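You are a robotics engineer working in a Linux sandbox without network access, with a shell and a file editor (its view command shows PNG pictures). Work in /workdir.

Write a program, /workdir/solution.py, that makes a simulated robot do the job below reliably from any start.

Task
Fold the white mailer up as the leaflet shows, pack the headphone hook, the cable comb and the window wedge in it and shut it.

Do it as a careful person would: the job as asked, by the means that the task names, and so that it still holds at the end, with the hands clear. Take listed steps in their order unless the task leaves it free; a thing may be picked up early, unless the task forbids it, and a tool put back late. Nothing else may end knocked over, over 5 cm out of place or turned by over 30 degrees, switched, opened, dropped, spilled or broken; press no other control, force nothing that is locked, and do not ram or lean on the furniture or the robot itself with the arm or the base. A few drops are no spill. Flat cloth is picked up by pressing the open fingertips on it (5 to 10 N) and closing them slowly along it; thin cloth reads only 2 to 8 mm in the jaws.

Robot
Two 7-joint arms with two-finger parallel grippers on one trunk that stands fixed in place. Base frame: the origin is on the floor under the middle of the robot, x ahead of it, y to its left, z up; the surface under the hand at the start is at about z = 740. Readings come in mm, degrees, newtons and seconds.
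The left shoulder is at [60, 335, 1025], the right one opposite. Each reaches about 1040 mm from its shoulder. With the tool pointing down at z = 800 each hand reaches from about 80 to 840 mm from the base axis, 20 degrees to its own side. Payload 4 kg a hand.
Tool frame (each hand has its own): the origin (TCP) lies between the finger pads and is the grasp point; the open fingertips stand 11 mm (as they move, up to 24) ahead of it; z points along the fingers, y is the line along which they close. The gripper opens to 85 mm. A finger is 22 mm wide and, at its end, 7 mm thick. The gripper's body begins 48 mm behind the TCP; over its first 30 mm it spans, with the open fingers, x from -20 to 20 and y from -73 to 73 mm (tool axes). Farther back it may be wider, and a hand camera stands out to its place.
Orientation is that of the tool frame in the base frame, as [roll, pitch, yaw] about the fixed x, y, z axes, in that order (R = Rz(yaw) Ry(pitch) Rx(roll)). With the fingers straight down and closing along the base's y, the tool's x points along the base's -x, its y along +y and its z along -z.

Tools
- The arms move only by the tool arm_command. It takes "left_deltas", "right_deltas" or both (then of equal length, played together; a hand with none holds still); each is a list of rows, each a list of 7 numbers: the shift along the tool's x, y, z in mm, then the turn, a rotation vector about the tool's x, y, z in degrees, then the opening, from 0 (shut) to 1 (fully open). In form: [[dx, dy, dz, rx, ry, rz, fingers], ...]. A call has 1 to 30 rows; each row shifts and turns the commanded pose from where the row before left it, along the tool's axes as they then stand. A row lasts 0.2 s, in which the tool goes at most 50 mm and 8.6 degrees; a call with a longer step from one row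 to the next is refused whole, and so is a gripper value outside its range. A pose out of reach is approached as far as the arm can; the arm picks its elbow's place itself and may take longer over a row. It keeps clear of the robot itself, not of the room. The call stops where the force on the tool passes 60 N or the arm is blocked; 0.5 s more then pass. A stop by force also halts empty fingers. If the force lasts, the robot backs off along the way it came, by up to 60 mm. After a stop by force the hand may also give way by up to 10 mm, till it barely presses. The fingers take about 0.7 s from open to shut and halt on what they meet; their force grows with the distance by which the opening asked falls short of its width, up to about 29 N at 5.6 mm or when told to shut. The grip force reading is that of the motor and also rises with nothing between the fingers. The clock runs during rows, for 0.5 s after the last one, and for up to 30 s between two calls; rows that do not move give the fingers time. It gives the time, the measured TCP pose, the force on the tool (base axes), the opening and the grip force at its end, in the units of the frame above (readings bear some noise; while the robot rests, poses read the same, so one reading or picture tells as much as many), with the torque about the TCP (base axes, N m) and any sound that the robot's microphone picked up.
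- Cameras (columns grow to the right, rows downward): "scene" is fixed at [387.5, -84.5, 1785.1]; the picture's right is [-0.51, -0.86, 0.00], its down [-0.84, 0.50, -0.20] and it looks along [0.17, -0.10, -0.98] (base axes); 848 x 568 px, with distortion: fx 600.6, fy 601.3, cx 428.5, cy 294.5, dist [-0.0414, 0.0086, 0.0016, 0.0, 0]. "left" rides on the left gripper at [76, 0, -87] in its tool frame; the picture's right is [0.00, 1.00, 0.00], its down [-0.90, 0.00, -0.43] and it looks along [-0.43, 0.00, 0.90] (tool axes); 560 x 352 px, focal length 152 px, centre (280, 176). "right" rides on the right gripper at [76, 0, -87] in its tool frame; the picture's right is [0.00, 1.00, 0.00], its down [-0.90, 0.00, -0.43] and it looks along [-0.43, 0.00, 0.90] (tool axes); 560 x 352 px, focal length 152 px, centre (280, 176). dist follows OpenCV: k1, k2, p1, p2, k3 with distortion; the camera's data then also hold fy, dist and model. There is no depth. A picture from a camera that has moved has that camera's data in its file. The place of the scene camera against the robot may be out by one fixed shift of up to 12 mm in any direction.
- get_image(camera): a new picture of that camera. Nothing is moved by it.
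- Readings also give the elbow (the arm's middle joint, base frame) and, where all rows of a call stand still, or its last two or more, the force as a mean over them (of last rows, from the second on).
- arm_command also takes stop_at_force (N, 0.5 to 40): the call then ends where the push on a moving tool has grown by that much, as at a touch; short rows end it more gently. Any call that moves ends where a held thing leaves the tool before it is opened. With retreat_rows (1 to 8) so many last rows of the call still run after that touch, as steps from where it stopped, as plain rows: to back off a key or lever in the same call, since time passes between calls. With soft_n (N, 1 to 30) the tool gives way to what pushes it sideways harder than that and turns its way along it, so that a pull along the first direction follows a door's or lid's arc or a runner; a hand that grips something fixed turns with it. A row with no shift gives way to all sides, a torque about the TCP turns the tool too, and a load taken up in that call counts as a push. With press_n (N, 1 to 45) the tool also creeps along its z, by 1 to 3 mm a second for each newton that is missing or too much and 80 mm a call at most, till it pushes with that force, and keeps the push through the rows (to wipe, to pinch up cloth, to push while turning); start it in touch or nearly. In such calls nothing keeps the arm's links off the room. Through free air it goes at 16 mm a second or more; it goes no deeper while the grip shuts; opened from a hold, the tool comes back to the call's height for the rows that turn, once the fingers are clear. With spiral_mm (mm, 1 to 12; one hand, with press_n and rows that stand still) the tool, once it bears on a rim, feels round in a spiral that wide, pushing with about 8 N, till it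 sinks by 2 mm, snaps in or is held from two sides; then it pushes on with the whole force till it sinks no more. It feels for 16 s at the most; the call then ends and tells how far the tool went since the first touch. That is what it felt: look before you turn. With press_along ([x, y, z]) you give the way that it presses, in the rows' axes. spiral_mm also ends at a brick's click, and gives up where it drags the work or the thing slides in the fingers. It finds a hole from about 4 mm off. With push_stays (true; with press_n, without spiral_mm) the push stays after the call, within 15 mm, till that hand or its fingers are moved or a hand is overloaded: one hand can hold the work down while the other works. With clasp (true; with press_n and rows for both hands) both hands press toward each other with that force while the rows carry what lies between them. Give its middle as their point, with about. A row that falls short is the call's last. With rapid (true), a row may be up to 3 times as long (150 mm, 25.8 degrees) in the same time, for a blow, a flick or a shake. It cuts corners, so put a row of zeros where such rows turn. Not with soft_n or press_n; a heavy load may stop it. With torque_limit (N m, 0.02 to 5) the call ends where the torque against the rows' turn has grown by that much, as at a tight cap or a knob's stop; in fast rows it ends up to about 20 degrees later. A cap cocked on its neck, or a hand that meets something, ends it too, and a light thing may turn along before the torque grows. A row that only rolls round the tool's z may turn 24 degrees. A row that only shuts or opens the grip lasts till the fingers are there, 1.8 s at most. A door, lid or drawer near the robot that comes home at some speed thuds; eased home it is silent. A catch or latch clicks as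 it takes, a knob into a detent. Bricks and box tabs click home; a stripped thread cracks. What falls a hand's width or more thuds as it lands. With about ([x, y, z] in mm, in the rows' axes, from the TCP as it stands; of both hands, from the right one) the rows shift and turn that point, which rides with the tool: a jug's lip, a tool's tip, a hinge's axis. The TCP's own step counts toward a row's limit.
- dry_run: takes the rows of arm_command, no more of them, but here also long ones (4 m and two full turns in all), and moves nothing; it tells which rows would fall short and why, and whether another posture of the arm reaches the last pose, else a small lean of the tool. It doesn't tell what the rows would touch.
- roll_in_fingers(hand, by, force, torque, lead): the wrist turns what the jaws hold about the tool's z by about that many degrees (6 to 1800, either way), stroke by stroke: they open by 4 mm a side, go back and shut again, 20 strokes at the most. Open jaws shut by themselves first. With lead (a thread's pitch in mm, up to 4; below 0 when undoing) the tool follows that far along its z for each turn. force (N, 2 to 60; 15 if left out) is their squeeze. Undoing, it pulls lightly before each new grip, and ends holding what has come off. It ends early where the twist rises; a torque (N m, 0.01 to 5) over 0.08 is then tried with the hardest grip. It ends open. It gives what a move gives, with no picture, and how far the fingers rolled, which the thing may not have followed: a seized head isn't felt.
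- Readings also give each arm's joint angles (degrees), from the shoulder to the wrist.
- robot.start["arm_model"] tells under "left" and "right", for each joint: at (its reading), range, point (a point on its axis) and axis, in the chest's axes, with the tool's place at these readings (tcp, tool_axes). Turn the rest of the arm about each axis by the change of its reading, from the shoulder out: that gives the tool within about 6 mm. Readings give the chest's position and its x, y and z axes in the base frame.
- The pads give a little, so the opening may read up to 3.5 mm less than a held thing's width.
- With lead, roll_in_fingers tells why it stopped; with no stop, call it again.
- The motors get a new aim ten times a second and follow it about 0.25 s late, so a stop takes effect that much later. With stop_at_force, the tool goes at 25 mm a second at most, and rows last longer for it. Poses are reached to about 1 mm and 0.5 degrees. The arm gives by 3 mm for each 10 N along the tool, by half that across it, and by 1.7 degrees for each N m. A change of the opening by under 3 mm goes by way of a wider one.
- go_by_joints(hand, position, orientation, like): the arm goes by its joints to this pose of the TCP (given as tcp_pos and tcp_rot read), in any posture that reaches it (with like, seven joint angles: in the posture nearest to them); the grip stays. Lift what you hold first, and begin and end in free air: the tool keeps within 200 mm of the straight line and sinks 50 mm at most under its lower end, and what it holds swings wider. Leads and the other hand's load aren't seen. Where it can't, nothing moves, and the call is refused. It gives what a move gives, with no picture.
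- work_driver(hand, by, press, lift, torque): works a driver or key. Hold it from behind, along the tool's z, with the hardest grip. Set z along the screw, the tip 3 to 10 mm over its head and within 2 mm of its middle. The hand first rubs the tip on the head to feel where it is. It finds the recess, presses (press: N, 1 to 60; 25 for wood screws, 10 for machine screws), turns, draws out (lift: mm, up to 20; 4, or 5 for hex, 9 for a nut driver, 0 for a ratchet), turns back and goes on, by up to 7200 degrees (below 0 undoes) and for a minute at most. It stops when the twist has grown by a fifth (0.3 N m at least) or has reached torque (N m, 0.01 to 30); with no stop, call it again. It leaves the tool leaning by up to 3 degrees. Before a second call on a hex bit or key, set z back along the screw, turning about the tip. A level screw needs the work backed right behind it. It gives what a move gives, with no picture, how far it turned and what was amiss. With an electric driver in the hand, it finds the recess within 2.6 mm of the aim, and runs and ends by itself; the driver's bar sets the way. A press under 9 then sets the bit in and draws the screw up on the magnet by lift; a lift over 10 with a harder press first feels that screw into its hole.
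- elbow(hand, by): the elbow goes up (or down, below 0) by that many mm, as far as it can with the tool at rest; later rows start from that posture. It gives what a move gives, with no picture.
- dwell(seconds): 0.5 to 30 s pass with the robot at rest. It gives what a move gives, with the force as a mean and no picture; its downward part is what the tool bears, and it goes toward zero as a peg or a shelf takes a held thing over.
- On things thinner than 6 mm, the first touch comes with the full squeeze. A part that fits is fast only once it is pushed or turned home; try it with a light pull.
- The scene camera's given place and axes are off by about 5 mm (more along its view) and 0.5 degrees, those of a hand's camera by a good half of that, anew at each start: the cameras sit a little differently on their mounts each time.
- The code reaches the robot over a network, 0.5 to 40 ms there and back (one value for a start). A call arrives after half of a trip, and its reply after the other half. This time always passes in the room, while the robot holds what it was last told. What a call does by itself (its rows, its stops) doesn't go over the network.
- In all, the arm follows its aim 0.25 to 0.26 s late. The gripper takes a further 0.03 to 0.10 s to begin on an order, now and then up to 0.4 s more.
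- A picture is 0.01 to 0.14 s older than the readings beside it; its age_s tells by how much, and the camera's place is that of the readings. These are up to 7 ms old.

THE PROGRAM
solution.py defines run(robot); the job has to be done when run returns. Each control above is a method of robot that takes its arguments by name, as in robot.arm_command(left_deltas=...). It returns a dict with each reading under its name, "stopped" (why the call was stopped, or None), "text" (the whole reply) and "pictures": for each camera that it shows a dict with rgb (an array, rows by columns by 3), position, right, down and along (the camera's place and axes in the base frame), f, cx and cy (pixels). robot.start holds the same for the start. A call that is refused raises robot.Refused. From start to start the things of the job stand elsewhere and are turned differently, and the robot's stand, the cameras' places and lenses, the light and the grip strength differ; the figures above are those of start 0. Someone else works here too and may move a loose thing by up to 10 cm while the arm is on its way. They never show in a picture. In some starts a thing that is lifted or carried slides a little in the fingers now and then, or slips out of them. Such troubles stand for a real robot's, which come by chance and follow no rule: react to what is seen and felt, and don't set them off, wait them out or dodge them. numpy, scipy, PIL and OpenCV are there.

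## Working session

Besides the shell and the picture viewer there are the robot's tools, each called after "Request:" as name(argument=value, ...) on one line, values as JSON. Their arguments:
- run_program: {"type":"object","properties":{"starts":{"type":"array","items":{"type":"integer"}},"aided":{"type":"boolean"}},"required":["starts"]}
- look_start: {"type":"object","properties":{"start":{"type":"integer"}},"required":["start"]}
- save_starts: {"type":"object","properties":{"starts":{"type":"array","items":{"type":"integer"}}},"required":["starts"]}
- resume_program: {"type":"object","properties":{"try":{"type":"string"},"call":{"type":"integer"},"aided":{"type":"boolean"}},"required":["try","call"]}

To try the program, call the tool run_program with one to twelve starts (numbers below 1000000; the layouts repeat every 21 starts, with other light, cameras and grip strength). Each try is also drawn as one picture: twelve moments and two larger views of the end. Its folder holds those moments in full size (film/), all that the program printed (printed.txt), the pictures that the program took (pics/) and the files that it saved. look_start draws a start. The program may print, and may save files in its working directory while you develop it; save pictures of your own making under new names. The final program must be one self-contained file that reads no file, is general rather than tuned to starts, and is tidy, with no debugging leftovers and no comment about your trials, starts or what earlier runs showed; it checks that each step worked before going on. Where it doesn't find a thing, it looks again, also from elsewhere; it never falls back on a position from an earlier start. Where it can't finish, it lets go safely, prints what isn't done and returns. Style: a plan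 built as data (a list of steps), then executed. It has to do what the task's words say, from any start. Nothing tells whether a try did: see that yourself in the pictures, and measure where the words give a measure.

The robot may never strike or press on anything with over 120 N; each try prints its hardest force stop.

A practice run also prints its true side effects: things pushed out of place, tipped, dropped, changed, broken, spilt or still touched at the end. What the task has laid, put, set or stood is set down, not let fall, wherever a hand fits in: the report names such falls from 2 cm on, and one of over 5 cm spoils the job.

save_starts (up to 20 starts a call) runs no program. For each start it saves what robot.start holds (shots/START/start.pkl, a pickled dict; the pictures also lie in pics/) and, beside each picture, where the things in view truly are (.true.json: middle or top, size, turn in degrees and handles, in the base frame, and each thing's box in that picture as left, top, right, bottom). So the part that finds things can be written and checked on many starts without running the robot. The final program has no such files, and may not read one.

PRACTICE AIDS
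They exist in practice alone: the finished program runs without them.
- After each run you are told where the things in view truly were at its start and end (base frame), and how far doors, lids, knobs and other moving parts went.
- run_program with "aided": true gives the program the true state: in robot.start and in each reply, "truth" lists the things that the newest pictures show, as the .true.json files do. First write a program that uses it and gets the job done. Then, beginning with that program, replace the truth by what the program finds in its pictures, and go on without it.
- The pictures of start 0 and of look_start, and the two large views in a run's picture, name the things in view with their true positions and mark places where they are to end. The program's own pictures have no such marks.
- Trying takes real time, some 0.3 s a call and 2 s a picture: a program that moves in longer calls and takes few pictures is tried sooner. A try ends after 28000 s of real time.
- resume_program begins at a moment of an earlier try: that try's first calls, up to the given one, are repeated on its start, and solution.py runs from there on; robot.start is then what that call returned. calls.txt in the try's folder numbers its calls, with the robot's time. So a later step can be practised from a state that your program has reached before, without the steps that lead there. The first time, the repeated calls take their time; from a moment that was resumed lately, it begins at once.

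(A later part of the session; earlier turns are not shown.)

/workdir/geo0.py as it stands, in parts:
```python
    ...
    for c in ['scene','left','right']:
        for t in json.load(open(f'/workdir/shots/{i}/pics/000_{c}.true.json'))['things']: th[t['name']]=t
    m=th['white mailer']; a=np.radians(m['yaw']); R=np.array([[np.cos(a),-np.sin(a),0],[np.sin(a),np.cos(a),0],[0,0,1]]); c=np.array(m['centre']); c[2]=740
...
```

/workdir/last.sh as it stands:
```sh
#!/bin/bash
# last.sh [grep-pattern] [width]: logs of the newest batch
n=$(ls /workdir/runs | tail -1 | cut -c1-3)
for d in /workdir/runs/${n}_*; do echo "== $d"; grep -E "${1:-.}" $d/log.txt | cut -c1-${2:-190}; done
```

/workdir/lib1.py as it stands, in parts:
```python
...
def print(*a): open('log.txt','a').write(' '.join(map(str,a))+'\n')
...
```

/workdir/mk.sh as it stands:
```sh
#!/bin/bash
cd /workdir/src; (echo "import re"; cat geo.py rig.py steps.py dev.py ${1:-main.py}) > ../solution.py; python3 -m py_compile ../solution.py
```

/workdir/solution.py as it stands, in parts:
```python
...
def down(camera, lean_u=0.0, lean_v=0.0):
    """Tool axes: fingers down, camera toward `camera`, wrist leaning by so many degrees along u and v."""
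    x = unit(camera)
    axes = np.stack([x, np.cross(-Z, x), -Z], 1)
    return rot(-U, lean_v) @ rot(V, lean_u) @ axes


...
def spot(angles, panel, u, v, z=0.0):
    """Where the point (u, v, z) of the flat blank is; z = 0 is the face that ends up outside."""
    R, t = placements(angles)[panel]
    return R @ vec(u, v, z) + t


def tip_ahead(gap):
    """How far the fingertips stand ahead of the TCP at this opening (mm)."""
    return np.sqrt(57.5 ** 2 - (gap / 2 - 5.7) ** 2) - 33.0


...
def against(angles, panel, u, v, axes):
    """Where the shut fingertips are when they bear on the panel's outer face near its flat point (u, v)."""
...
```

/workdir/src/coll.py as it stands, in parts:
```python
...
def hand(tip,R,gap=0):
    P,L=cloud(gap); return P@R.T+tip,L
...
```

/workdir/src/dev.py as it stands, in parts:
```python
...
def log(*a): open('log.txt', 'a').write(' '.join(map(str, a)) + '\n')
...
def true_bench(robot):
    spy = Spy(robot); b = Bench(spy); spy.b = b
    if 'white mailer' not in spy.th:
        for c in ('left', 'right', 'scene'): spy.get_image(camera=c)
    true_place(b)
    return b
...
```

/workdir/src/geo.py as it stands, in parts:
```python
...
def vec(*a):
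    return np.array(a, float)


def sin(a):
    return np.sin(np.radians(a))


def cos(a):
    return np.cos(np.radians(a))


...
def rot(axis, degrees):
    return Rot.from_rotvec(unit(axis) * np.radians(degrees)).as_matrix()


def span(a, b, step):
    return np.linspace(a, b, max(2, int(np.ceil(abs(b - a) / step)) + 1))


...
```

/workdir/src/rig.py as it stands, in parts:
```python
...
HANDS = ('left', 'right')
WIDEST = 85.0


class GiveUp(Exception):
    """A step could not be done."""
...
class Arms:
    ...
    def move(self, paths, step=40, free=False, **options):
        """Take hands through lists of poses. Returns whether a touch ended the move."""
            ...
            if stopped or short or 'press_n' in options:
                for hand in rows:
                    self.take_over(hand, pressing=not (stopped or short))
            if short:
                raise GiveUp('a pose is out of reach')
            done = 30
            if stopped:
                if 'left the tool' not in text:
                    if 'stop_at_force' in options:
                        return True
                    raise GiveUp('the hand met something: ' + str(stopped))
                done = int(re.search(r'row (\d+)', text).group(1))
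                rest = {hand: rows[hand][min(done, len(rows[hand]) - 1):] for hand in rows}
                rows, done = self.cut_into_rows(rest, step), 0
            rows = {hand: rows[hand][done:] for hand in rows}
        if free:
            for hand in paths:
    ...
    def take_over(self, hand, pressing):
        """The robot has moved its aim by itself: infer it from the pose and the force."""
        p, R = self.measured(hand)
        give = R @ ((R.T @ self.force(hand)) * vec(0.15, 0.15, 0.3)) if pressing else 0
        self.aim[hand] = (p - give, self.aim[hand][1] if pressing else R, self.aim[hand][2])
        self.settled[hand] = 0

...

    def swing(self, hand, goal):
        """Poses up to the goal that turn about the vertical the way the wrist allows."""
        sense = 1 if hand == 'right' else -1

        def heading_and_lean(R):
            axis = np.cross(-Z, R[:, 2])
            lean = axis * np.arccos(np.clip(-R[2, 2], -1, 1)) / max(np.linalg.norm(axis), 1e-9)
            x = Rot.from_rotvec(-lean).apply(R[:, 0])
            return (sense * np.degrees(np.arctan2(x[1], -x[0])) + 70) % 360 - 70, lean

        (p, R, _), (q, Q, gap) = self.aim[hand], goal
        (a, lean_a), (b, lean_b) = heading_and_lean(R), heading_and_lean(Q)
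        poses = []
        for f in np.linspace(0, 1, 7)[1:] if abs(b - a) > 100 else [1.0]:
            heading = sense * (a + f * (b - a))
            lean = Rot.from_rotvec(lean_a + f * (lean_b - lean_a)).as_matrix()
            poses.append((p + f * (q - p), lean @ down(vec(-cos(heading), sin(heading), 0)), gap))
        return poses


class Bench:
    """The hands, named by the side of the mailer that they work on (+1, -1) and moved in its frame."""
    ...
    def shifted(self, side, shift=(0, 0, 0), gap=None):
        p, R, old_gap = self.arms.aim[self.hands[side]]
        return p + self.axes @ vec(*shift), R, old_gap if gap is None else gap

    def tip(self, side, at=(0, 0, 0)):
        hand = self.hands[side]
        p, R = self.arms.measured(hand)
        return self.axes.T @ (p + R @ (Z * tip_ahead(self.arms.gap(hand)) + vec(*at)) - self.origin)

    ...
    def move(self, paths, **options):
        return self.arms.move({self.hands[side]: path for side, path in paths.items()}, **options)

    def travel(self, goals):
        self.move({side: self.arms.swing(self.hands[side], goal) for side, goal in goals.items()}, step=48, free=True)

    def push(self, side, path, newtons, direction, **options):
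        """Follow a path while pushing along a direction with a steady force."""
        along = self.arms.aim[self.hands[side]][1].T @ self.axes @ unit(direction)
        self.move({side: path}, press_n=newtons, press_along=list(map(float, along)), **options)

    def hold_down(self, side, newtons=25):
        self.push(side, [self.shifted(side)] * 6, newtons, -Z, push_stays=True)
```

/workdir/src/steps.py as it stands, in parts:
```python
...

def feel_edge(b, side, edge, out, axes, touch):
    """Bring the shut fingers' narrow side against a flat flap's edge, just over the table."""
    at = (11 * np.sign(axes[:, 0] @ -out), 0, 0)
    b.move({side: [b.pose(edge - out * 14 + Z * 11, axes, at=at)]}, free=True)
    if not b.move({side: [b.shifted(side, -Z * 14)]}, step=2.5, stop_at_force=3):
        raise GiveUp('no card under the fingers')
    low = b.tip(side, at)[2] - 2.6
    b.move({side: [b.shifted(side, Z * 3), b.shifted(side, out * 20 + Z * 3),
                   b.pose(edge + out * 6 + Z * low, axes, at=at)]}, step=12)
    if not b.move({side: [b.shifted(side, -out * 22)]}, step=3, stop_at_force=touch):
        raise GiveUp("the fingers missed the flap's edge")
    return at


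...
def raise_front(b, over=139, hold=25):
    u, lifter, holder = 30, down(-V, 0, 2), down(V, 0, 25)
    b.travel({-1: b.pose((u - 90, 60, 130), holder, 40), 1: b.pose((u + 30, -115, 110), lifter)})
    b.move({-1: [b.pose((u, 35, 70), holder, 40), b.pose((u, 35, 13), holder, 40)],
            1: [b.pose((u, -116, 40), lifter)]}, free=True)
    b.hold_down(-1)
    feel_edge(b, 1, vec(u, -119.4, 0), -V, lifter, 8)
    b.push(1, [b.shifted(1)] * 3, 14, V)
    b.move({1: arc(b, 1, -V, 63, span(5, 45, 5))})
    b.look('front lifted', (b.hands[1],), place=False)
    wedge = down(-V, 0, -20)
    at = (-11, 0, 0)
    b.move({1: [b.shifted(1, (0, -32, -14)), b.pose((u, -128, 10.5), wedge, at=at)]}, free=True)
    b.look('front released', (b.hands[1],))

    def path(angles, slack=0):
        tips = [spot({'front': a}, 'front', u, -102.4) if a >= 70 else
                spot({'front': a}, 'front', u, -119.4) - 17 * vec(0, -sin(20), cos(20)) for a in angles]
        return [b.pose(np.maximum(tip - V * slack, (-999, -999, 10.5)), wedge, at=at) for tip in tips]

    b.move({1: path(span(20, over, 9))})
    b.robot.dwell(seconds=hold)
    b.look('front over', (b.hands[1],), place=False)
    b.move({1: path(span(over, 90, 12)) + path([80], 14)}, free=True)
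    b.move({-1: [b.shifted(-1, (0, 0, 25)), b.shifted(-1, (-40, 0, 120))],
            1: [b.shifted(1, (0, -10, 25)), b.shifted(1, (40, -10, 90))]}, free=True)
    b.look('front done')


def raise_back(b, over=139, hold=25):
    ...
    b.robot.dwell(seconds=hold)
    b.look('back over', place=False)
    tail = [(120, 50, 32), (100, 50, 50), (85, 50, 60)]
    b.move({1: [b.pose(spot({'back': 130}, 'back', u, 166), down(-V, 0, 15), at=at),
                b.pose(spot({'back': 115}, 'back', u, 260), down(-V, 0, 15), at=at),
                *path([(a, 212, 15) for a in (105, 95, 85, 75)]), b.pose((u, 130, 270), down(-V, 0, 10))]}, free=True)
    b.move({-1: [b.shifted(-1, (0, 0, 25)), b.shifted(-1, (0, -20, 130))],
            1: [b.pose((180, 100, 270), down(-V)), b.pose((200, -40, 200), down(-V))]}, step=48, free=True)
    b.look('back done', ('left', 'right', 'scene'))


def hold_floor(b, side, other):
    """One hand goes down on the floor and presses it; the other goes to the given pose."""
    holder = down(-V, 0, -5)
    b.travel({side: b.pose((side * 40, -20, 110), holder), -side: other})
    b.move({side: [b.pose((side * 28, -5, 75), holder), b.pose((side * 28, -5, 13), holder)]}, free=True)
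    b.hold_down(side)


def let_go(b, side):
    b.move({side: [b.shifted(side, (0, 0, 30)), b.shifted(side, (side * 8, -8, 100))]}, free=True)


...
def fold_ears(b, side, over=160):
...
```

```bash
cd /workdir; grep -h "out of reach" runs/017_*/log.txt | sed 's/.*g[0-9]* \(left\|right\) hand out/\1 out/' ; python3 - <<'E'
import pickle,numpy as np
np.set_printoptions(precision=1,suppress=True,linewidth=200)
st=pickle.load(open('shots/9/start.pkl','rb'))
print(st['arm_model'])
for i in range(21):
    st=pickle.load(open(f'shots/{i}/start.pkl','rb')); print(i,st['left_joint angles'],st['right_joint angles'],st['chest position'] if 'chest position' in st else '')
print(st.keys())
d=pickle.load(open('runs/017_start9/look020.pkl','rb')); print(d['reply'])
E
```

```text
left out of reach, approached as far as the arm can: row 22 (row 22: joint 6 at its end (1 is at the shoulder); short by 5.0 mm and 3.0 degrees)
    raise GiveUp('a pose is out of reach')
<run_path>.GiveUp: a pose is out of reach
right out of reach, approached as far as the arm can: row 5 (row 5: joint 4 at its end (1 is at the shoulder); short by 36.0 mm and 0.0 degrees)
    raise GiveUp('a pose is out of reach')
<run_path>.GiveUp: a pose is out of reach
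{'left': {'at': [-5.27, 20.28, -44.49, 84.38, 14.24, 81.09, 140.37], 'range': [[-175.0, 175.0], [-126.0, 126.0], [-175.0, 175.0], [2.0, 145.0], [-175.0, 175.0], [-117.0, 117.0], [-175.0, 175.0]], 'point': [[60.0, 330.0, -128.4], [59.5, 335.4, 0.0], [131.5, 348.4, 197.3], [200.4, 350.2, 396.2], [355.3, 213.9, 365.6], [435.7, 147.0, 349.3], [435.7, 146.8, 181.8]], 'axis': [[0.0, 0.0, -1.0], [-0.0918, 0.9958, 0.0], [0.3452, 0.0318, 0.938], [0.5891, 0.7707, -0.243], [0.7609, -0.6303, -0.1543], [0.6379, 0.7701, 0.0001], [0.0005, -0.0003, -1.0]], 'slides': [False, False, False, False, False, False, False], 'tcp': [435.8, 146.8, 39.8], 'tool_axes': [[-1.0, 0.0001, -0.0005], [0.0001, 1.0, -0.0003], [0.0005, -0.0003, -1.0]]}, 'right': {'at': [-33.94, 35.06, -76.54, 85.04, 34.05, 86.36, 137.78], 'range': [[-175.0, 175.0], [-126.0, 126.0], [-175.0, 175.0], [2.0, 145.0], [-175.0, 175.0], [-117.0, 117.0], [-175.0, 175.0]], 'point': [[60.0, -330.0, -128.4], [57.0, -334.5, 0.0], [153.7, -407.2, 172.2], [250.6, -470.6, 348.0], [401.3, -326.9, 338.5], [479.6, -255.8, 331.9], [479.6, -255.6, 164.5]], 'axis': [[0.0, 0.0, 1.0], [0.5584, 0.8296, 0.0], [-0.4765, 0.3207, -0.8186], [-0.5305, 0.6376, 0.5586], [-0.7397, -0.6701, 0.0624], [-0.6714, 0.7411, -0.0004], [-0.0011, -0.0005, 1.0]], 'slides': [False, False, False, False, False, False, False], 'tcp': [479.8, -255.5, 22.4], 'tool_axes': [[-1.0, 0.0007, -0.0011], [0.0007, 1.0, 0.0005], [0.0011, 0.0005, -1.0]]}}
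0 [-1.4, 33.1, -40.5, 75.7, 21.2, 78.7, 141.4] [39.2, 34.9, 81.7, 90.9, -34.7, 84.4, -135.5] [0.1, 0.0, 1024.7]
1 [-16.2, 23.9, -60.7, 86.2, 20.9, 82.1, 134.8] [-25.0, 32.0, -60.6, 88.1, 28.4, 76.6, 141.4] [-0.2, -0.1, 1024.6]
2 [-5.6, 27.7, -38.8, 75.7, 17.1, 82.4, 147.8] [-41.7, 35.9, -83.3, 88.5, 35.7, 87.2, 138.0] [0.2, -0.0, 1024.7]
3 [8.7, 22.3, -31.7, 80.9, 11.7, 80.1, 139.5] [-29.9, 22.1, -71.5, 88.7, 21.0, 84.3, 137.6] [-0.1, -0.1, 1024.8]
4 [-5.1, 16.8, -38.8, 86.9, 10.6, 80.1, 145.6] [-24.2, 34.0, -63.7, 85.8, 30.7, 79.1, 138.6] [0.1, -0.0, 1024.9]
5 [-2.7, 31.3, -41.2, 73.1, 20.1, 82.8, 143.3] [41.1, 25.5, 68.2, 92.6, -24.1, 78.3, -149.9] [0.1, -0.1, 1024.9]
6 [19.0, 34.7, -20.4, 53.8, 11.4, 93.2, 144.7] [-35.8, 39.4, -64.7, 83.4, 35.7, 79.6, 149.8] [0.1, -0.1, 1024.9]
7 [12.4, 18.6, -22.5, 80.1, 7.0, 82.7, 145.3] [-40.5, 32.9, -80.3, 85.1, 32.4, 88.9, 141.3] [0.1, 0.2, 1024.7]
8 [-8.6, 25.6, -36.1, 83.6, 15.2, 75.7, 151.5] [-31.5, 33.6, -69.2, 89.2, 31.8, 79.3, 139.5] [-0.0, 0.0, 1024.6]
9 [-5.3, 20.3, -44.5, 84.4, 14.2, 81.1, 140.4] [-33.9, 35.1, -76.5, 85.0, 34.1, 86.4, 137.8] [-0.1, -0.1, 1025.0]
10 [19.6, 23.9, -21.6, 73.8, 8.6, 83.8, 139.6] [42.0, 24.4, 75.8, 89.0, -23.7, 85.0, -145.4] [0.1, 0.0, 1024.8]
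11 [-0.3, 22.5, -42.8, 81.1, 15.1, 82.3, 137.8] [-37.8, 39.8, -81.5, 91.9, 39.7, 83.1, 133.0] [0.1, -0.1, 1024.8]
12 [-3.0, 33.0, -40.5, 79.1, 21.4, 75.7, 141.7] [34.0, 41.7, 70.2, 84.8, -39.3, 81.0, -142.4] [0.2, 0.0, 1024.8]
13 [-22.9, 23.0, -48.3, 85.1, 17.2, 79.6, 153.8] [-9.3, 33.2, -46.0, 83.7, 24.3, 73.3, 140.9] [0.0, 0.0, 1024.9]
14 [-8.8, 26.8, -40.8, 77.3, 17.3, 82.1, 148.8] [-39.1, 39.2, -69.3, 82.2, 36.6, 83.2, 150.2] [-0.0, -0.2, 1024.7]
15 [8.0, 32.5, -28.9, 71.3, 15.3, 79.9, 144.3] [-41.2, 38.5, -84.0, 91.3, 38.4, 85.2, 135.1] [0.0, -0.0, 1024.8]
16 [1.8, 21.2, -37.2, 84.9, 12.9, 78.2, 140.1] [-21.9, 31.7, -55.6, 89.7, 26.9, 73.0, 142.3] [0.2, 0.2, 1024.7]
17 [-7.1, 27.2, -38.5, 78.7, 16.8, 79.8, 148.7] [-37.9, 35.1, -79.8, 86.5, 34.5, 87.0, 138.3] [0.0, -0.1, 1024.7]
18 [-8.3, 25.2, -35.2, 83.5, 14.6, 75.9, 152.1] [-24.1, 31.5, -63.6, 80.7, 28.0, 84.6, 141.5] [-0.2, 0.0, 1024.9]
19 [-28.9, 26.7, -59.1, 86.9, 23.2, 79.5, 148.4] [-14.7, 29.8, -51.3, 78.9, 23.1, 82.0, 143.9] [-0.2, -0.0, 1024.7]
20 [1.4, 24.3, -43.2, 81.0, 16.6, 81.2, 135.5] [-28.2, 30.4, -65.9, 82.3, 27.7, 84.8, 143.0] [0.0, -0.2, 1024.7]
dict_keys(['stopped', 'text', 'time_s', 'left_tcp_pos', 'left_tcp_rot', 'left_contact_force', 'left_torque', 'left_gripper_width', 'left_grasp_force', 'left_joint angles', 'left_elbow', 'right_tcp_pos', 'right_tcp_rot', 'right_contact_force', 'right_torque', 'right_gripper_width', 'right_grasp_force', 'right_joint angles', 'right_elbow', 'chest position', 'chest axes', 'pictures', 'arm_model'])
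{'left_tcp_pos': [550.0, 58.5, 880.5], 'left_tcp_rot': [179.9, 24.7, 0.0], 'left_contact_force': [0.1, 0.1, -0.4], 'left_torque': [-0.01, 0.02, -0.01], 'left_gripper_width': 39.8, 'left_grasp_force': 0.1, 'left_joint angles': [23.6, 61.1, 0.4, 41.1, -10.1, 100.5, -23.2], 'left_elbow': [399.6, 188.2, 1224.5], 'right_tcp_pos': [404.1, -20.1, 893.4], 'right_tcp_rot': [179.9, 20.1, -179.9], 'right_contact_force': [0.4, 0.6, -0.1], 'right_torque': [0.02, 0.01, 0.02], 'right_gripper_width': 0.0, 'right_grasp_force': 17.3, 'right_joint angles': [25.1, 29.4, -38.0, 110.9, 51.7, 46.0, 85.1], 'right_elbow': [245.1, -249.5, 1392.9]}
```

View /workdir/runs/017_start9/film.png

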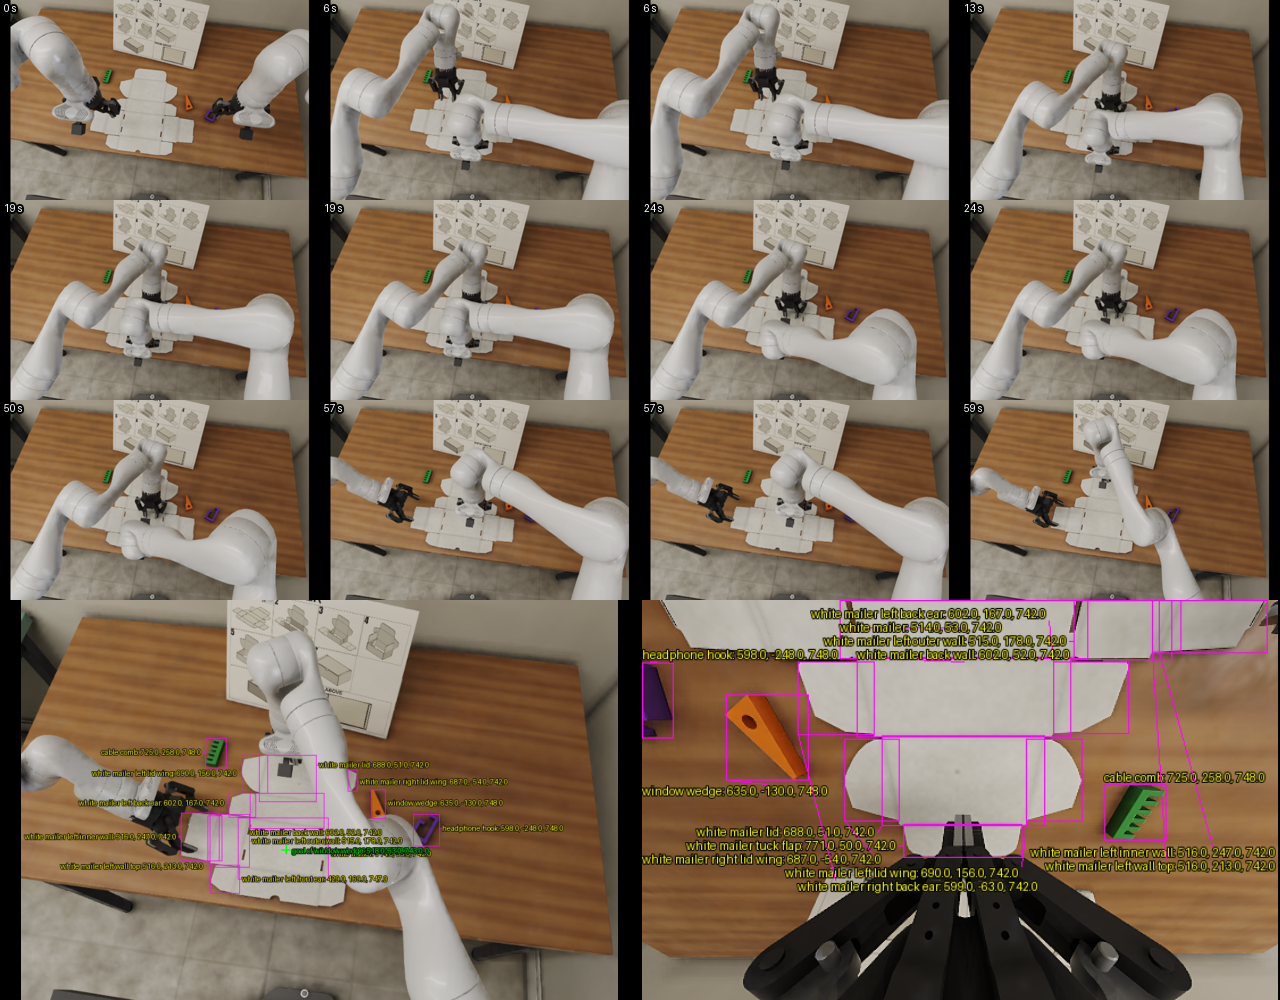

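```bash
cd /workdir/src; sed -i 's/vec(0.15, 0.15, 0.3)) if pressing/vec(0.6, 0.6, 0.3)) if pressing/' rig.py
cat > m2.py <<'E'


def run(robot):
    b = true_bench(robot)
    try:
        b.arms.take_over('right', True)
        p0 = b.arms.aim['right']
        for a in span(3, 42, 3):
            b.move({1: [(p0[0] + b.axes @ (-V * 63 * (cos(a) - 1) + Z * 63 * sin(a)), p0[1], 0)]})
            r = b.robot.get_image(camera='right'); log('   a', a, 'F', b.robot.th['white mailer front wall']['now'], b.robot.th['white mailer']['centre'])
    except Exception:
        log(traceback.format_exc()[-700:])
E
../mk.sh m2.py
cat > kin.py <<'E'
"""offline arm model: follows tool poses with least joint motion and reports joint margins"""
from geo import *
import pickle
class Kin:
    def __init__(s,start,hand):
        m=start['arm_model'][hand]; s.at=np.array(m['at']); s.rng=np.array(m['range']); c=vec(0,0,1024.8)
        s.pt=np.array(m['point'])+c; s.ax=np.array(m['axis']); s.tcp=np.array(m['tcp'])+c; s.R=np.array(m['tool_axes']).T; s.q=s.at.copy()
    def fk(s,q):
        R=np.eye(3); t=np.zeros(3); P=[];A=[]
        for i in range(7):
            P.append(R@s.pt[i]+t); A.append(R@s.ax[i]); T=rot(s.ax[i],q[i]-s.at[i]); t=t+R@(s.pt[i]-T@s.pt[i]); R=R@T
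        return R@s.tcp+t,R@s.R,np.array(P),np.array(A)
    def go(s,p,R,it=12):
        for _ in range(it):
            x,Q,P,A=s.fk(s.q); e=np.r_[(p-x)/300,Rot.from_matrix(R@Q.T).as_rotvec()]
            if np.abs(e).max()<5e-4: break
            J=np.vstack([np.cross(A,x-P).T/300,A.T]); mid=s.rng.mean(1); half=np.diff(s.rng)[:,0]/2
            near=np.clip((np.abs(s.q-mid)-(half-15))/15,0,1)*np.sign(s.q-mid)
            Ji=J.T@np.linalg.inv(J@J.T+1e-4*np.eye(6)); dq=Ji@e-(np.eye(7)-Ji@J)@near*0.03
            dq*=min(1,0.2/np.abs(dq).max()); s.q=np.clip(s.q+np.degrees(dq),*s.rng.T)
        x,Q,P,A=s.fk(s.q); s.P=P
        return np.linalg.norm(p-x),np.degrees(Rot.from_matrix(R@Q.T).magnitude())
    def margin(s):
        m=np.minimum(s.q-s.rng[:,0],s.rng[:,1]-s.q); m[3]=min(m[3],(s.q[3]-15)); return m
if __name__=='__main__':
    st=pickle.load(open('../shots/9/start.pkl','rb')); d=pickle.load(open('../runs/017_start9/look020.pkl','rb'))['reply']
    for h in ('left','right'):
        k=Kin(st,h); x,Q,P,A=k.fk(np.array(d[h+'_joint angles'])); print(x,d[h+'_tcp_pos'],Rot.from_matrix(Q).as_euler('xyz',degrees=True),d[h+'_tcp_rot'])
        p0,R0=k.fk(k.q)[:2]; p1=np.array(d[h+'_tcp_pos']); R1=Rot.from_euler('xyz',d[h+'_tcp_rot'],degrees=True).as_matrix()
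        rv=Rot.from_matrix(R0.T@R1).as_rotvec()
        if h=='left': rv=rv*(1 if True else -1)
        for f in np.linspace(0,1,30): e=k.go(p0+f*(p1-p0),R0@Rot.from_rotvec(f*rv).as_matrix())
        print(e,k.q.round(0),d[h+'_joint angles'])
E
python3 kin.py
```

```text
[549.92506367  59.1815179  880.5045093 ] [550.0, 58.5, 880.5] [1.79938914e+02 2.46825515e+01 1.79938010e-03] [179.9, 24.7, 0.0]
(np.float64(81.82461694224891), np.float64(149.91698333566725)) [  23.   81. -127.    2.  103.  117.  175.] [23.6, 61.1, 0.4, 41.1, -10.1, 100.5, -23.2]
[403.88725932 -20.01190985 893.26887852] [404.1, -20.1, 893.4] [ 179.89684089   20.14243108 -179.77124956] [179.9, 20.1, -179.9]
(np.float64(0.00012278748936102126), np.float64(8.25319603862533e-06)) [ 15.  35. -54. 111.  61.  55.  77.] [25.1, 29.4, -38.0, 110.9, 51.7, 46.0, 85.1]
```

Request:
resume_program(try="runs/017_start9", call=8, aided=true)

```text
start 9: the program ran to its end; ended at 27 s after 28 calls; force stops 0; side effects: od mailer is still touched; od mailer front is still touched; picture: runs/018_start9/film.png
truly, at the start (base frame, mm): white mailer middle [506.0, 53.0, 741.0], turned -90.0 degrees; headphone hook middle [598.0, -248.0, 748.0], turned 156.0 degrees; white mailer inside top [510.0, 53.0, 743.0], turned -90.0 degrees; cable comb middle [725.0, 258.0, 748.0], turned -5.0 degrees; window wedge middle [635.0, -130.0, 748.0], turned 28.0 degrees; white mailer left front ear middle [419.0, 168.0, 741.0], turned to -0.0 degrees (shut 90.0, open 0.0); white mailer right inner wall middle [507.0, -141.0, 741.0], turned to 0.0 degrees (shut 90.0, open 0.0); white mailer left outer wall middle [505.0, 178.0, 741.0], turned to -0.0 degrees (shut 90.0, open 0.0); white mailer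 front wall middle [418.0, 53.0, 741.0], turned to 0.0 degrees (shut 90.0, open 0.0); white mailer left wall top middle [505.0, 213.0, 741.0], turned to 0.0 degrees (shut 90.0, open 0.0); white mailer right wall top middle [507.0, -107.0, 741.0], turned to 0.0 degrees (shut 90.0, open 0.0); white mailer left inner wall middle [505.0, 247.0, 741.0], turned to 0.0 degrees (shut 90.0, open 0.0); white mailer right outer wall middle [507.0, -72.0, 741.0], turned to -0.0 degrees (shut 90.0, open 0.0); white mailer left back ear middle [592.0, 169.0, 741.0], turned to 0.0 degrees (shut 90.0, open 0.0); white mailer right front ear middle [420.0, -62.0, 741.0], turned to -0.0 degrees (shut 90.0, open 0.0); white mailer back wall middle [594.0, 54.0, 741.0], turned to -0.0 degrees (shut 90.0, open 0.0)
truly, at the end (base frame, mm): white mailer middle [513.0, 52.0, 741.0], turned -90.0 degrees; headphone hook middle [598.0, -248.0, 748.0], turned 156.0 degrees; white mailer inside top [517.0, 52.0, 743.0], turned -90.0 degrees; cable comb middle [725.0, 258.0, 748.0], turned -5.0 degrees; window wedge middle [635.0, -130.0, 748.0], turned 28.0 degrees; white mailer back wall middle [601.0, 52.0, 742.0], turned to 0.1 degrees (shut 90.0, open 0.0); white mailer front wall middle [433.0, 52.0, 762.0], turned to 41.2 degrees (shut 90.0, open 0.0); white mailer right back ear middle [600.0, -63.0, 742.0], turned to 0.1 degrees (shut 90.0, open 0.0); white mailer right front ear middle [434.0, -63.0, 761.0], turned to 0.0 degrees (shut 90.0, open 0.0); white mailer right outer wall middle [513.0, -73.0, 742.0], turned to 0.6 degrees (shut 90.0, open 0.0); white mailer right wall top middle [513.0, -108.0, 742.0], turned to 0.0 degrees (shut 90.0, open 0.0); white mailer lid middle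 [688.0, 52.0, 742.0], turned to -0.0 degrees (shut 90.0, open 0.0); white mailer left front ear middle [434.0, 167.0, 761.0], turned to 0.3 degrees (shut 90.0, open 0.0); white mailer right lid wing middle [688.0, -53.0, 742.0], turned to 0.0 degrees (shut 90.0, open 0.0); white mailer left back ear middle [599.0, 167.0, 742.0], turned to 0.0 degrees (shut 90.0, open 0.0); white mailer left outer wall middle [513.0, 177.0, 742.0], turned to 0.6 degrees (shut 90.0, open 0.0)
truly, parts that move: white mailer left front ear turns from 90 (shut) to 0 (open) degrees: -0 at the start, -0 to 0.3 on the way, 0.3 at the end; white mailer right inner wall turns from 90 (shut) to 0 (open) degrees: 0 at the start, 0 to 0 on the way, 0 at the end; white mailer left outer wall turns from 90 (shut) to 0 (open) degrees: -0 at the start, -0 to 0.6 on the way, 0.6 at the end; white mailer front wall turns from 90 (shut) to 0 (open) degrees: 0 at the start, 0 to 41.2 on the way, 41.2 at the end; white mailer left wall top turns from 90 (shut) to 0 (open) degrees: 0 at the start, 0 to 0 on the way, 0 at the end; white mailer right wall top turns from 90 (shut) to 0 (open) degrees: 0 at the start, 0 to 0 on the way, 0 at the end; white mailer left inner wall turns from 90 (shut) to 0 (open) degrees: 0 at the start, 0 to 0 on the way, 0 at the end; white mailer right outer wall turns from 90 (shut) to 0 (open) degrees: -0 at the start, -0 to 0.6 on the way, 0.6 at the end
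```

```bash
cd /workdir; ./last.sh
```

```text
== /workdir/runs/018_start9
1 run t=17 |+ [ 28.3 -130.3 2.2] e[ 0.9 -6.6 -0. ] F[ 0.4 -9.8 -1. ] g0
   a 3.0 F 1.6 [511.0, 52.0, 741.0]
3 run t=18 |+ [ 28.3 -129.8 5.6] e[ 0.9 -6.5 0.1] F[ 1.2 -9.1 -0.4] g0
   a 6.0 F 4.7 [511.0, 52.0, 741.0]
5 run t=19 |+ [ 28. -129.4 8.1] e[ 0.6 -6.4 -0.7] F[ 0.2 -8.8 -0.9] g0
   a 9.0 F 7.1 [511.0, 52.0, 742.0]
7 run t=20 |+ [ 27.7 -128.9 11.9] e[ 0.3 -6.6 -0.1] F[ 1.4 -7.9 -1.1] g0
   a 12.0 F 9.6 [511.0, 52.0, 742.0]
9 run t=20 |+ [ 28. -128.4 15.6] e[ 0.6 -6.9 0.4] F[ 0.5 -9.4 -2. ] g0
   a 15.0 F 10.6 [512.0, 52.0, 743.0]
11 run t=21 |+ [ 28.4 -127.8 18.3] e[ 1. -7.1 -0.1] F[-0.3 -8.8 -0.9] g0
   a 18.0 F 11.4 [512.0, 52.0, 743.0]
13 run t=22 |+ [ 28.4 -127.1 21.3] e[ 1. -7.5 -0.2] F[ 0.1 -10.3 -1.3] g0
   a 21.0 F 12.4 [512.0, 52.0, 744.0]
15 run t=23 |+ [ 28.3 -126. 24.3] e[ 0.8 -7.7 -0.3] F[ 0.9 -10.6 -0.3] g0
   a 24.0 F 13.7 [513.0, 52.0, 744.0]
17 run t=23 |+ [ 28.1 -125.1 26.9] e[ 0.7 -8.2 -0.6] F[ -1.3 -11.8 -0.6] g0
   a 27.0 F 15.0 [513.0, 52.0, 745.0]
19 run t=24 |+ [ 28. -122.6 29.7] e[ 0.5 -7.2 -0.7] F[ 1.2 -9.1 0.2] g0
   a 30.0 F 24.3 [513.0, 52.0, 743.0]
21 run t=25 |+ [ 28.1 -119.6 33.2] e[ 0.7 -6.1 -0. ] F[ 0.4 -10. 0.8] g0
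   a 33.0 F 31.4 [513.0, 52.0, 741.0]
23 run t=26 |+ [ 28. -117.6 36.3] e[ 0.6 -5.9 0.3] F[-0.2 -9.2 1.8] g0
   a 36.0 F 34.5 [513.0, 52.0, 741.0]
25 run t=26 |+ [ 28.1 -115.9 38.8] e[ 0.7 -6.2 0.2] F[ 0.8 -8.7 1.9] g0
   a 39.0 F 37.4 [513.0, 52.0, 741.0]
27 run t=27 |+ [ 27.9 -113.3 42.2] e[ 0.5 -5.8 1.1] F[ 1.9 -8.8 3.8] g0
   a 42.0 F 41.2 [513.0, 52.0, 741.0]
```

```bash
cd /workdir/src
python3 - <<'E'
s=open('steps.py').read()
a=s.index('def feel_edge'); z=s.index('def hold_floor')
new='''def feel_edge(b, side, edge, out, axes, touch, near=0.0):
    """Bring the shut fingers' narrow side against a flat flap's edge, just over the table."""
    at = (11 * np.sign(axes[:, 0] @ -out), near, 0)
    b.move({side: [b.pose(edge - out * 14 + Z * 11, axes, at=at)]}, free=True)
    if not b.move({side: [b.shifted(side, -Z * 14)]}, step=2.5, stop_at_force=3):
        raise GiveUp('no card under the fingers')
    low = b.tip(side, at)[2] - 2.8
    b.move({side: [b.shifted(side, Z * 3), b.shifted(side, out * 20 + Z * 3),
                   b.pose(edge + out * 6 + Z * low, axes, at=at)]}, step=12)
    if not b.move({side: [b.shifted(side, -out * 22)]}, step=3, stop_at_force=touch):
        raise GiveUp("the fingers missed the flap's edge")
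    return at


def arc(b, side, out, radius, angles):
    """Poses that carry the fingers round a flat flap's crease, from where they are."""
    return [b.shifted(side, out * radius * (cos(a) - 1) + Z * radius * sin(a)) for a in angles]


def lift_front(b):
    u, lifter, holder = 30, down(-V, 0, 2), down(U, -25, 3)
    b.travel({-1: b.pose((u - 80, 20, 110), holder), 1: b.pose((u + 30, -115, 110), lifter)})
    b.move({-1: [b.pose((u, 0, 50), holder), b.pose((u, 0, 19), holder)],
            1: [b.pose((u, -116, 40), lifter)]}, free=True)
    b.hold_down(-1)
    feel_edge(b, 1, vec(u, -119.4, 0), -V, lifter, 7)
    b.push(1, [b.shifted(1)] * 3, 13, V)
    b.move({1: arc(b, 1, -V, 63, span(5, 50, 5))})
    b.move({1: [b.shifted(1, (0, -22, -2)), b.shifted(1, (0, -48, -14))]}, free=True)
    b.move({-1: [b.shifted(-1, (0, 0, 24)), b.pose((u, 38, 22), holder)]}, free=True)
    b.look('front lifted')


def crease_front(b, over=139, hold=25):
    u, wedge, holder, at = 30, down(-V, 0, -20), down(U, -25, 3), (-11, 0, 0)

    def path(angles, slack=0):
        tips = [spot({'front': a}, 'front', u, -102.4) if a >= 70 else
                spot({'front': a}, 'front', u, -119.4) - 17 * vec(0, -sin(20), cos(20)) for a in angles]
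        return [b.pose(np.maximum(tip - V * slack, (-999, -999, 10.5)), wedge, at=at) for tip in tips]

    b.move({-1: [b.pose((u, 38, 19), holder)], 1: path([15], 14)}, free=True)
    b.hold_down(-1)
    b.move({1: path(span(20, over, 9))})
    b.robot.dwell(seconds=hold)
    b.look('front over', (b.hands[1],), place=False)
    b.move({1: path(span(over, 90, 12)) + path([80], 14)}, free=True)
    b.move({-1: [b.shifted(-1, (0, 0, 25)), b.shifted(-1, (-58, -10, 80))],
            1: [b.shifted(1, (0, -10, 25)), b.shifted(1, (90, -10, 80))]}, free=True)
    b.look('front done')


def lift_back(b, up_to=112):
    lifter, holder = down(-U, -2, -28), down(-V, -8, -27)
    b.travel({-1: b.pose((-50, 0, 100), holder), 1: b.pose((120, 60, 120), lifter)})
    b.move({-1: [b.pose((-20, 5, 60), holder), b.pose((-20, 5, 20), holder)],
            1: [b.pose((80, 246, 45), lifter)]}, step=48, free=True)
    b.hold_down(-1, 28)
    at = feel_edge(b, 1, vec(77.5, 246, 0), U, lifter, 3.5)
    b.push(1, [b.shifted(1)] * 2, 5, -U)
    start = b.axes.T @ (b.arms.aim[b.hands[1]][0] - b.pose((0, 56.4, 1.5), lifter, at=at)[0])

    def path(angles):
        """The lid and the tuck give a little, so their edge runs ahead of the wall."""
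        return [b.pose(vec(0, 56.4, 1.5) + rot(U, a) @ (start - V * min(a / 25, 1.5)),
                       down(-U, -2, np.interp(a, [0, 25, 90], [-28, -28, 0])), at=at) for a in angles]

    b.move({1: path(span(3, 30, 3))})
    b.look('back 30', place=False)
    b.move({1: path(span(35, up_to + 8, 5))})
    b.look('back up', place=False)
    b.move({1: path(span(up_to, 76, 9))})
    b.move({1: [b.shifted(1, (25, 0, 0)), b.shifted(1, (60, 20, 45))]}, free=True)
    b.move({-1: [b.shifted(-1, (0, 0, 25)), b.shifted(-1, (-10, -25, 90))]}, free=True)
    b.look('back lifted')


def crease_back(b, over=139, hold=25):
    holder, rest = down(U, -40, 0), b.angles['back']

    def pose(a, slack=0):
        r, lean = np.interp(a, [108, 124, 136], [216, 165, 110]), np.interp(a, [60, 105, 124, 136], [-15, 10, 12, 3])
        axes = down(-U, 25, lean)
        bend = np.clip((a - rest) / 6, 0, 10) * (r - 63) / r / 0.72
        angles = {'back': a, 'lid': bend}
        return b.pose(against(angles, 'tuck' if r > 176 else 'lid', 20, 56.4 + r, axes) + V * slack, axes)

    first = pose(rest, 22)
    b.travel({-1: b.pose((-180, -10, 120), holder, WIDEST), 1: (first[0] + Z * 45, *first[1:])})
    b.move({-1: [b.pose((-180, 0, 22), holder, WIDEST)], 1: [first]}, free=True)
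    b.hold_down(-1)
    b.move({1: [pose(a) for a in span(rest, over, 4)]})
    b.robot.dwell(seconds=hold)
    b.look('back over', place=False)
    b.move({1: [pose(a) for a in span(over, 80, 7)] + [pose(76, 10)]}, free=True)
    b.move({-1: [b.shifted(-1, (0, 0, 25)), b.shifted(-1, (0, -20, 130))],
            1: [b.shifted(1, (20, 0, 45)), b.shifted(1, (190, -30, 45)), b.pose((230, -30, 180), down(-U, 10, 0))]},
           step=48, free=True)
    b.look('back done', ('left', 'right', 'scene'))


'''
open('steps.py','w').write(s[:a]+new+s[z:])
s=open('rig.py').read()
s=s.replace('''    def swing(self''','''    def untwist(self, hand):
        """Put the arm in its posture with the elbow out and the wrist free to turn inward."""
        if self.reply[hand + '_joint angles'][6] > 0:
            return
        self.reply = self.robot.go_by_joints(hand=hand, position=self.reply[hand + '_tcp_pos'],
                                             orientation=self.reply[hand + '_tcp_rot'], like=POSTURE[hand])
        self.take_over(hand, pressing=False)

    def swing(self''')
s=s.replace("WIDEST = 85.0\n","WIDEST = 85.0\nPOSTURE = {'left': [-5, 25, -40, 82, 16, 80, 140], 'right': [-30, 33, -68, 87, 30, 82, 140]}\n")
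open('rig.py','w').write(s)
E
cat > main.py <<'E'


def run(robot):
    b = true_bench(robot)
    try:
        hold = 25 if abs(b.origin[0] - 506) < 2 else 10
        for h in HANDS: b.arms.untwist(h)
        lift_front(b)
        crease_front(b, hold=hold)
        lift_back(b)
        crease_back(b, hold=hold)
        fold_ears(b, 1)
        let_go(b, -1)
        fold_ears(b, -1)
        b.look('end', ('left', 'right', 'scene'))
    except Exception:
        log(traceback.format_exc()[-700:])
E
cat > fake.py <<'E'
"""offline stand-in: runs solution.py's motions on the arm model; reports reach, joint margins, hand/arm clearance"""
import sys,json,pickle,importlib.util,os
from kin import *
import coll
from scipy.spatial import cKDTree
spec=importlib.util.spec_from_file_location('sol','/workdir/solution.py'); sol=importlib.util.module_from_spec(spec); spec.loader.exec_module(sol)
def segd(a,b,c,d):
    P=np.linspace(a,b,12); Q=np.linspace(c,d,12); return np.linalg.norm(P[:,None]-Q[None],axis=-1).min()
class Fake:
    Refused=Exception
    def __init__(s,i,hands=False):
        s.start=pickle.load(open(f'/workdir/shots/{i}/start.pkl','rb')); s.k={h:Kin(s.start,h) for h in sol.HANDS}; th={}
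        for c in ['scene','left','right']:
            for t in json.load(open(f'/workdir/shots/{i}/pics/000_{c}.true.json'))['things']: th[t['name']]=t
        s.start['truth']=list(th.values()); s.c={h:list(s.k[h].fk(s.k[h].q)[:2])+[85.] for h in s.k}; s.t=0; s.rep={}; s.hands=hands
        s.start.update(s.reply())
    def reply(s,stopped=None):
        r=dict(stopped=stopped,text=stopped or '',time_s=s.t)
        for h,(p,R,g) in s.c.items():
            r.update({h+'_tcp_pos':list(p),h+'_tcp_rot':list(Rot.from_matrix(R).as_euler('xyz',degrees=True)),h+'_gripper_width':g,h+'_contact_force':[0,0,0],h+'_joint angles':list(s.k[h].q),h+'_grasp_force':0,h+'_torque':[0,0,0]})
        return r
    def note(s,key,val,info=''):
        f=sys._getframe(1)
        while f.f_back and f.f_back.f_code.co_name!='run': f=f.f_back
        d=s.rep.setdefault(f.f_code.co_name,{})
        if key not in d or val<d[key][0]: d[key]=(val,f'{info}@{f.f_lineno}')
    def arm_command(s,**kw):
        rows={h:kw[h+'_deltas'] for h in s.k if kw.get(h+'_deltas')}; n=len(next(iter(rows.values()))); stop=None
        if 'stop_at_force' in kw: n=max(1,int(n*.55)); stop='stopped in row: as much'
        for i in range(n):
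            for h in rows:
                r=rows[h][i]; p,R,g=s.c[h]; p=p+R@r[:3]; R=R@Rot.from_rotvec(r[3:6],degrees=True).as_matrix(); s.c[h]=[p,R,r[6]*85]
                e=s.k[h].go(p,R); m=s.k[h].margin()
                s.note('short',-(e[0]+e[1]*3),h[0]); s.note('joint',m.min(),f'{h[0]}{m.argmin()+1}')
            if i%3==0 or i==n-1:
                PL,PR=[s.k[h].fk(s.k[h].q)[2] for h in ('left','right')]
                s.note('arms',min(segd(PL[a],PL[a+2],PR[b],PR[b+2]) for a in (1,3) for b in (1,3))-100)
                s.note('low',min(PL[3,2],PL[5,2],PR[3,2],PR[5,2])-740-50)
                if s.hands:
                    C=[coll.hand(p+R[:,2]*tip_ahead(g),R,g)[0][::3] for p,R,g in s.c.values()]
                    s.note('hands',cKDTree(C[0]).query(C[1],distance_upper_bound=60)[0].min())
        s.t+=n*.2+.5
        return s.reply(stop)
    def dwell(s,seconds): s.t+=seconds; return s.reply()
    def go_by_joints(s,hand,position,orientation,like):
        k=s.k[hand]; k.q=np.array(like,float); R=Rot.from_euler('xyz',orientation,degrees=True).as_matrix(); k.go(np.array(position),R,60); s.c[hand][:2]=np.array(position),R; return s.reply()
NOM={'front lifted':{'front':20},'front done':{'front':82},'back lifted':{'back':62},'back done':{'back':82}}
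def look(b,label='',*a,**k): b.angles.update(NOM.get(label,{}))
sol.Bench.look=look
def log(*a):
    if 'Traceback' in str(a) or 'Error' in str(a): print(*a)
sol.log=log
def one(i):
    f=Fake(i,hands=i==9); sol.run(f); o=f'{i} t={f.t:.0f} '
    lim=dict(short=-1,joint=6,arms=20,hands=25,low=40)
    for fn,d in f.rep.items():
        x=[f'{k}={v:.0f}({w})' for k,(v,w) in d.items() if v<lim[k]]
        if x: o+=f' [{fn}: '+' '.join(x)+']'
    return o
if __name__=='__main__':
    from multiprocessing import Pool
    for o in Pool(2).imap(one,[int(a) for a in sys.argv[1:]] or range(21)): print(o,flush=True)
E
../mk.sh; export OMP_NUM_THREADS=1 OPENBLAS_NUM_THREADS=1; time python3 fake.py
```

```text
0 t=135  [crease_front: joint=6(r4@326)] [fold_ears: short=-34(l@417) joint=0(r7@411)]
1 t=135  [lift_back: joint=2(r4@357)] [crease_back: short=-507(r@373) joint=-13(r4@373)] [fold_ears: joint=0(r7@417)]
2 t=163 
3 t=133  [crease_front: joint=3(r4@326)] [fold_ears: short=-138(l@417) joint=0(r7@411)]
4 t=134  [lift_back: short=-158(r@357) joint=-13(r4@357)] [crease_back: short=-532(r@373) joint=-13(r4@373)] [fold_ears: short=-187(r@417) joint=-13(r4@417)]
5 t=135  [lift_back: joint=3(r4@357)] [crease_back: short=-478(r@373) joint=-13(r4@373)] [fold_ears: short=-206(r@417) joint=-13(r4@417)]
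6 t=135  [crease_front: joint=1(r4@326)] [fold_ears: short=-96(l@417) joint=0(r7@417)]
7 t=132  [fold_ears: joint=0(l7@417)]
8 t=135  [lift_front: short=-1061(l@310) joint=-13(l4@306) low=-52(@310)] [crease_front: short=-760(l@326) joint=-13(l4@326)] [lift_back: short=-697(l@339) joint=-13(l4@339)] [crease_back: short=-36(r@373) joint=-13(r4@373)] [fold_ears: short=-877(l@417) joint=-13(l4@417) low=-78(@417)]
9 t=163  [lift_front: hands=18(@312)] [crease_front: hands=17(@328)] [lift_back: hands=19(@354)] [fold_ears: joint=2(l7@417) hands=9(@418)]
10 t=135  [crease_front: short=-37(r@326) joint=0(r4@326)] [fold_ears: short=-4(r@417) joint=0(r7@411)]
11 t=134  [lift_back: short=-129(r@357) joint=-13(r4@357)] [crease_back: short=-673(r@380) joint=-13(r4@373) arms=6(@373)] [fold_ears: short=-231(r@417) joint=-13(r4@411)]
12 t=133  [fold_ears: short=-208(l@417) joint=0(l4@417)]
13 t=132  [fold_ears: short=-82(r@417) joint=0(r4@417)]
14 t=133  [fold_ears: joint=0(l7@417)]
15 t=134  [crease_back: short=-534(r@373) joint=-13(r4@373)] [fold_ears: short=-82(r@417) joint=-13(r4@417)]
16 t=133  [fold_ears: joint=0(l7@417)]
17 t=132  [fold_ears: short=-23(l@417) joint=0(l7@411)]
18 t=133  [fold_ears: joint=1(l4@417)]
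19 t=133  [fold_ears: short=-78(l@417) joint=0(l4@417)]
20 t=134  [crease_back: short=-435(r@373) joint=-13(r4@373)] [fold_ears: short=-165(r@417) joint=-13(r4@417)]
real	0m9.986s
user	0m18.382s
sys	0m0.225s
```

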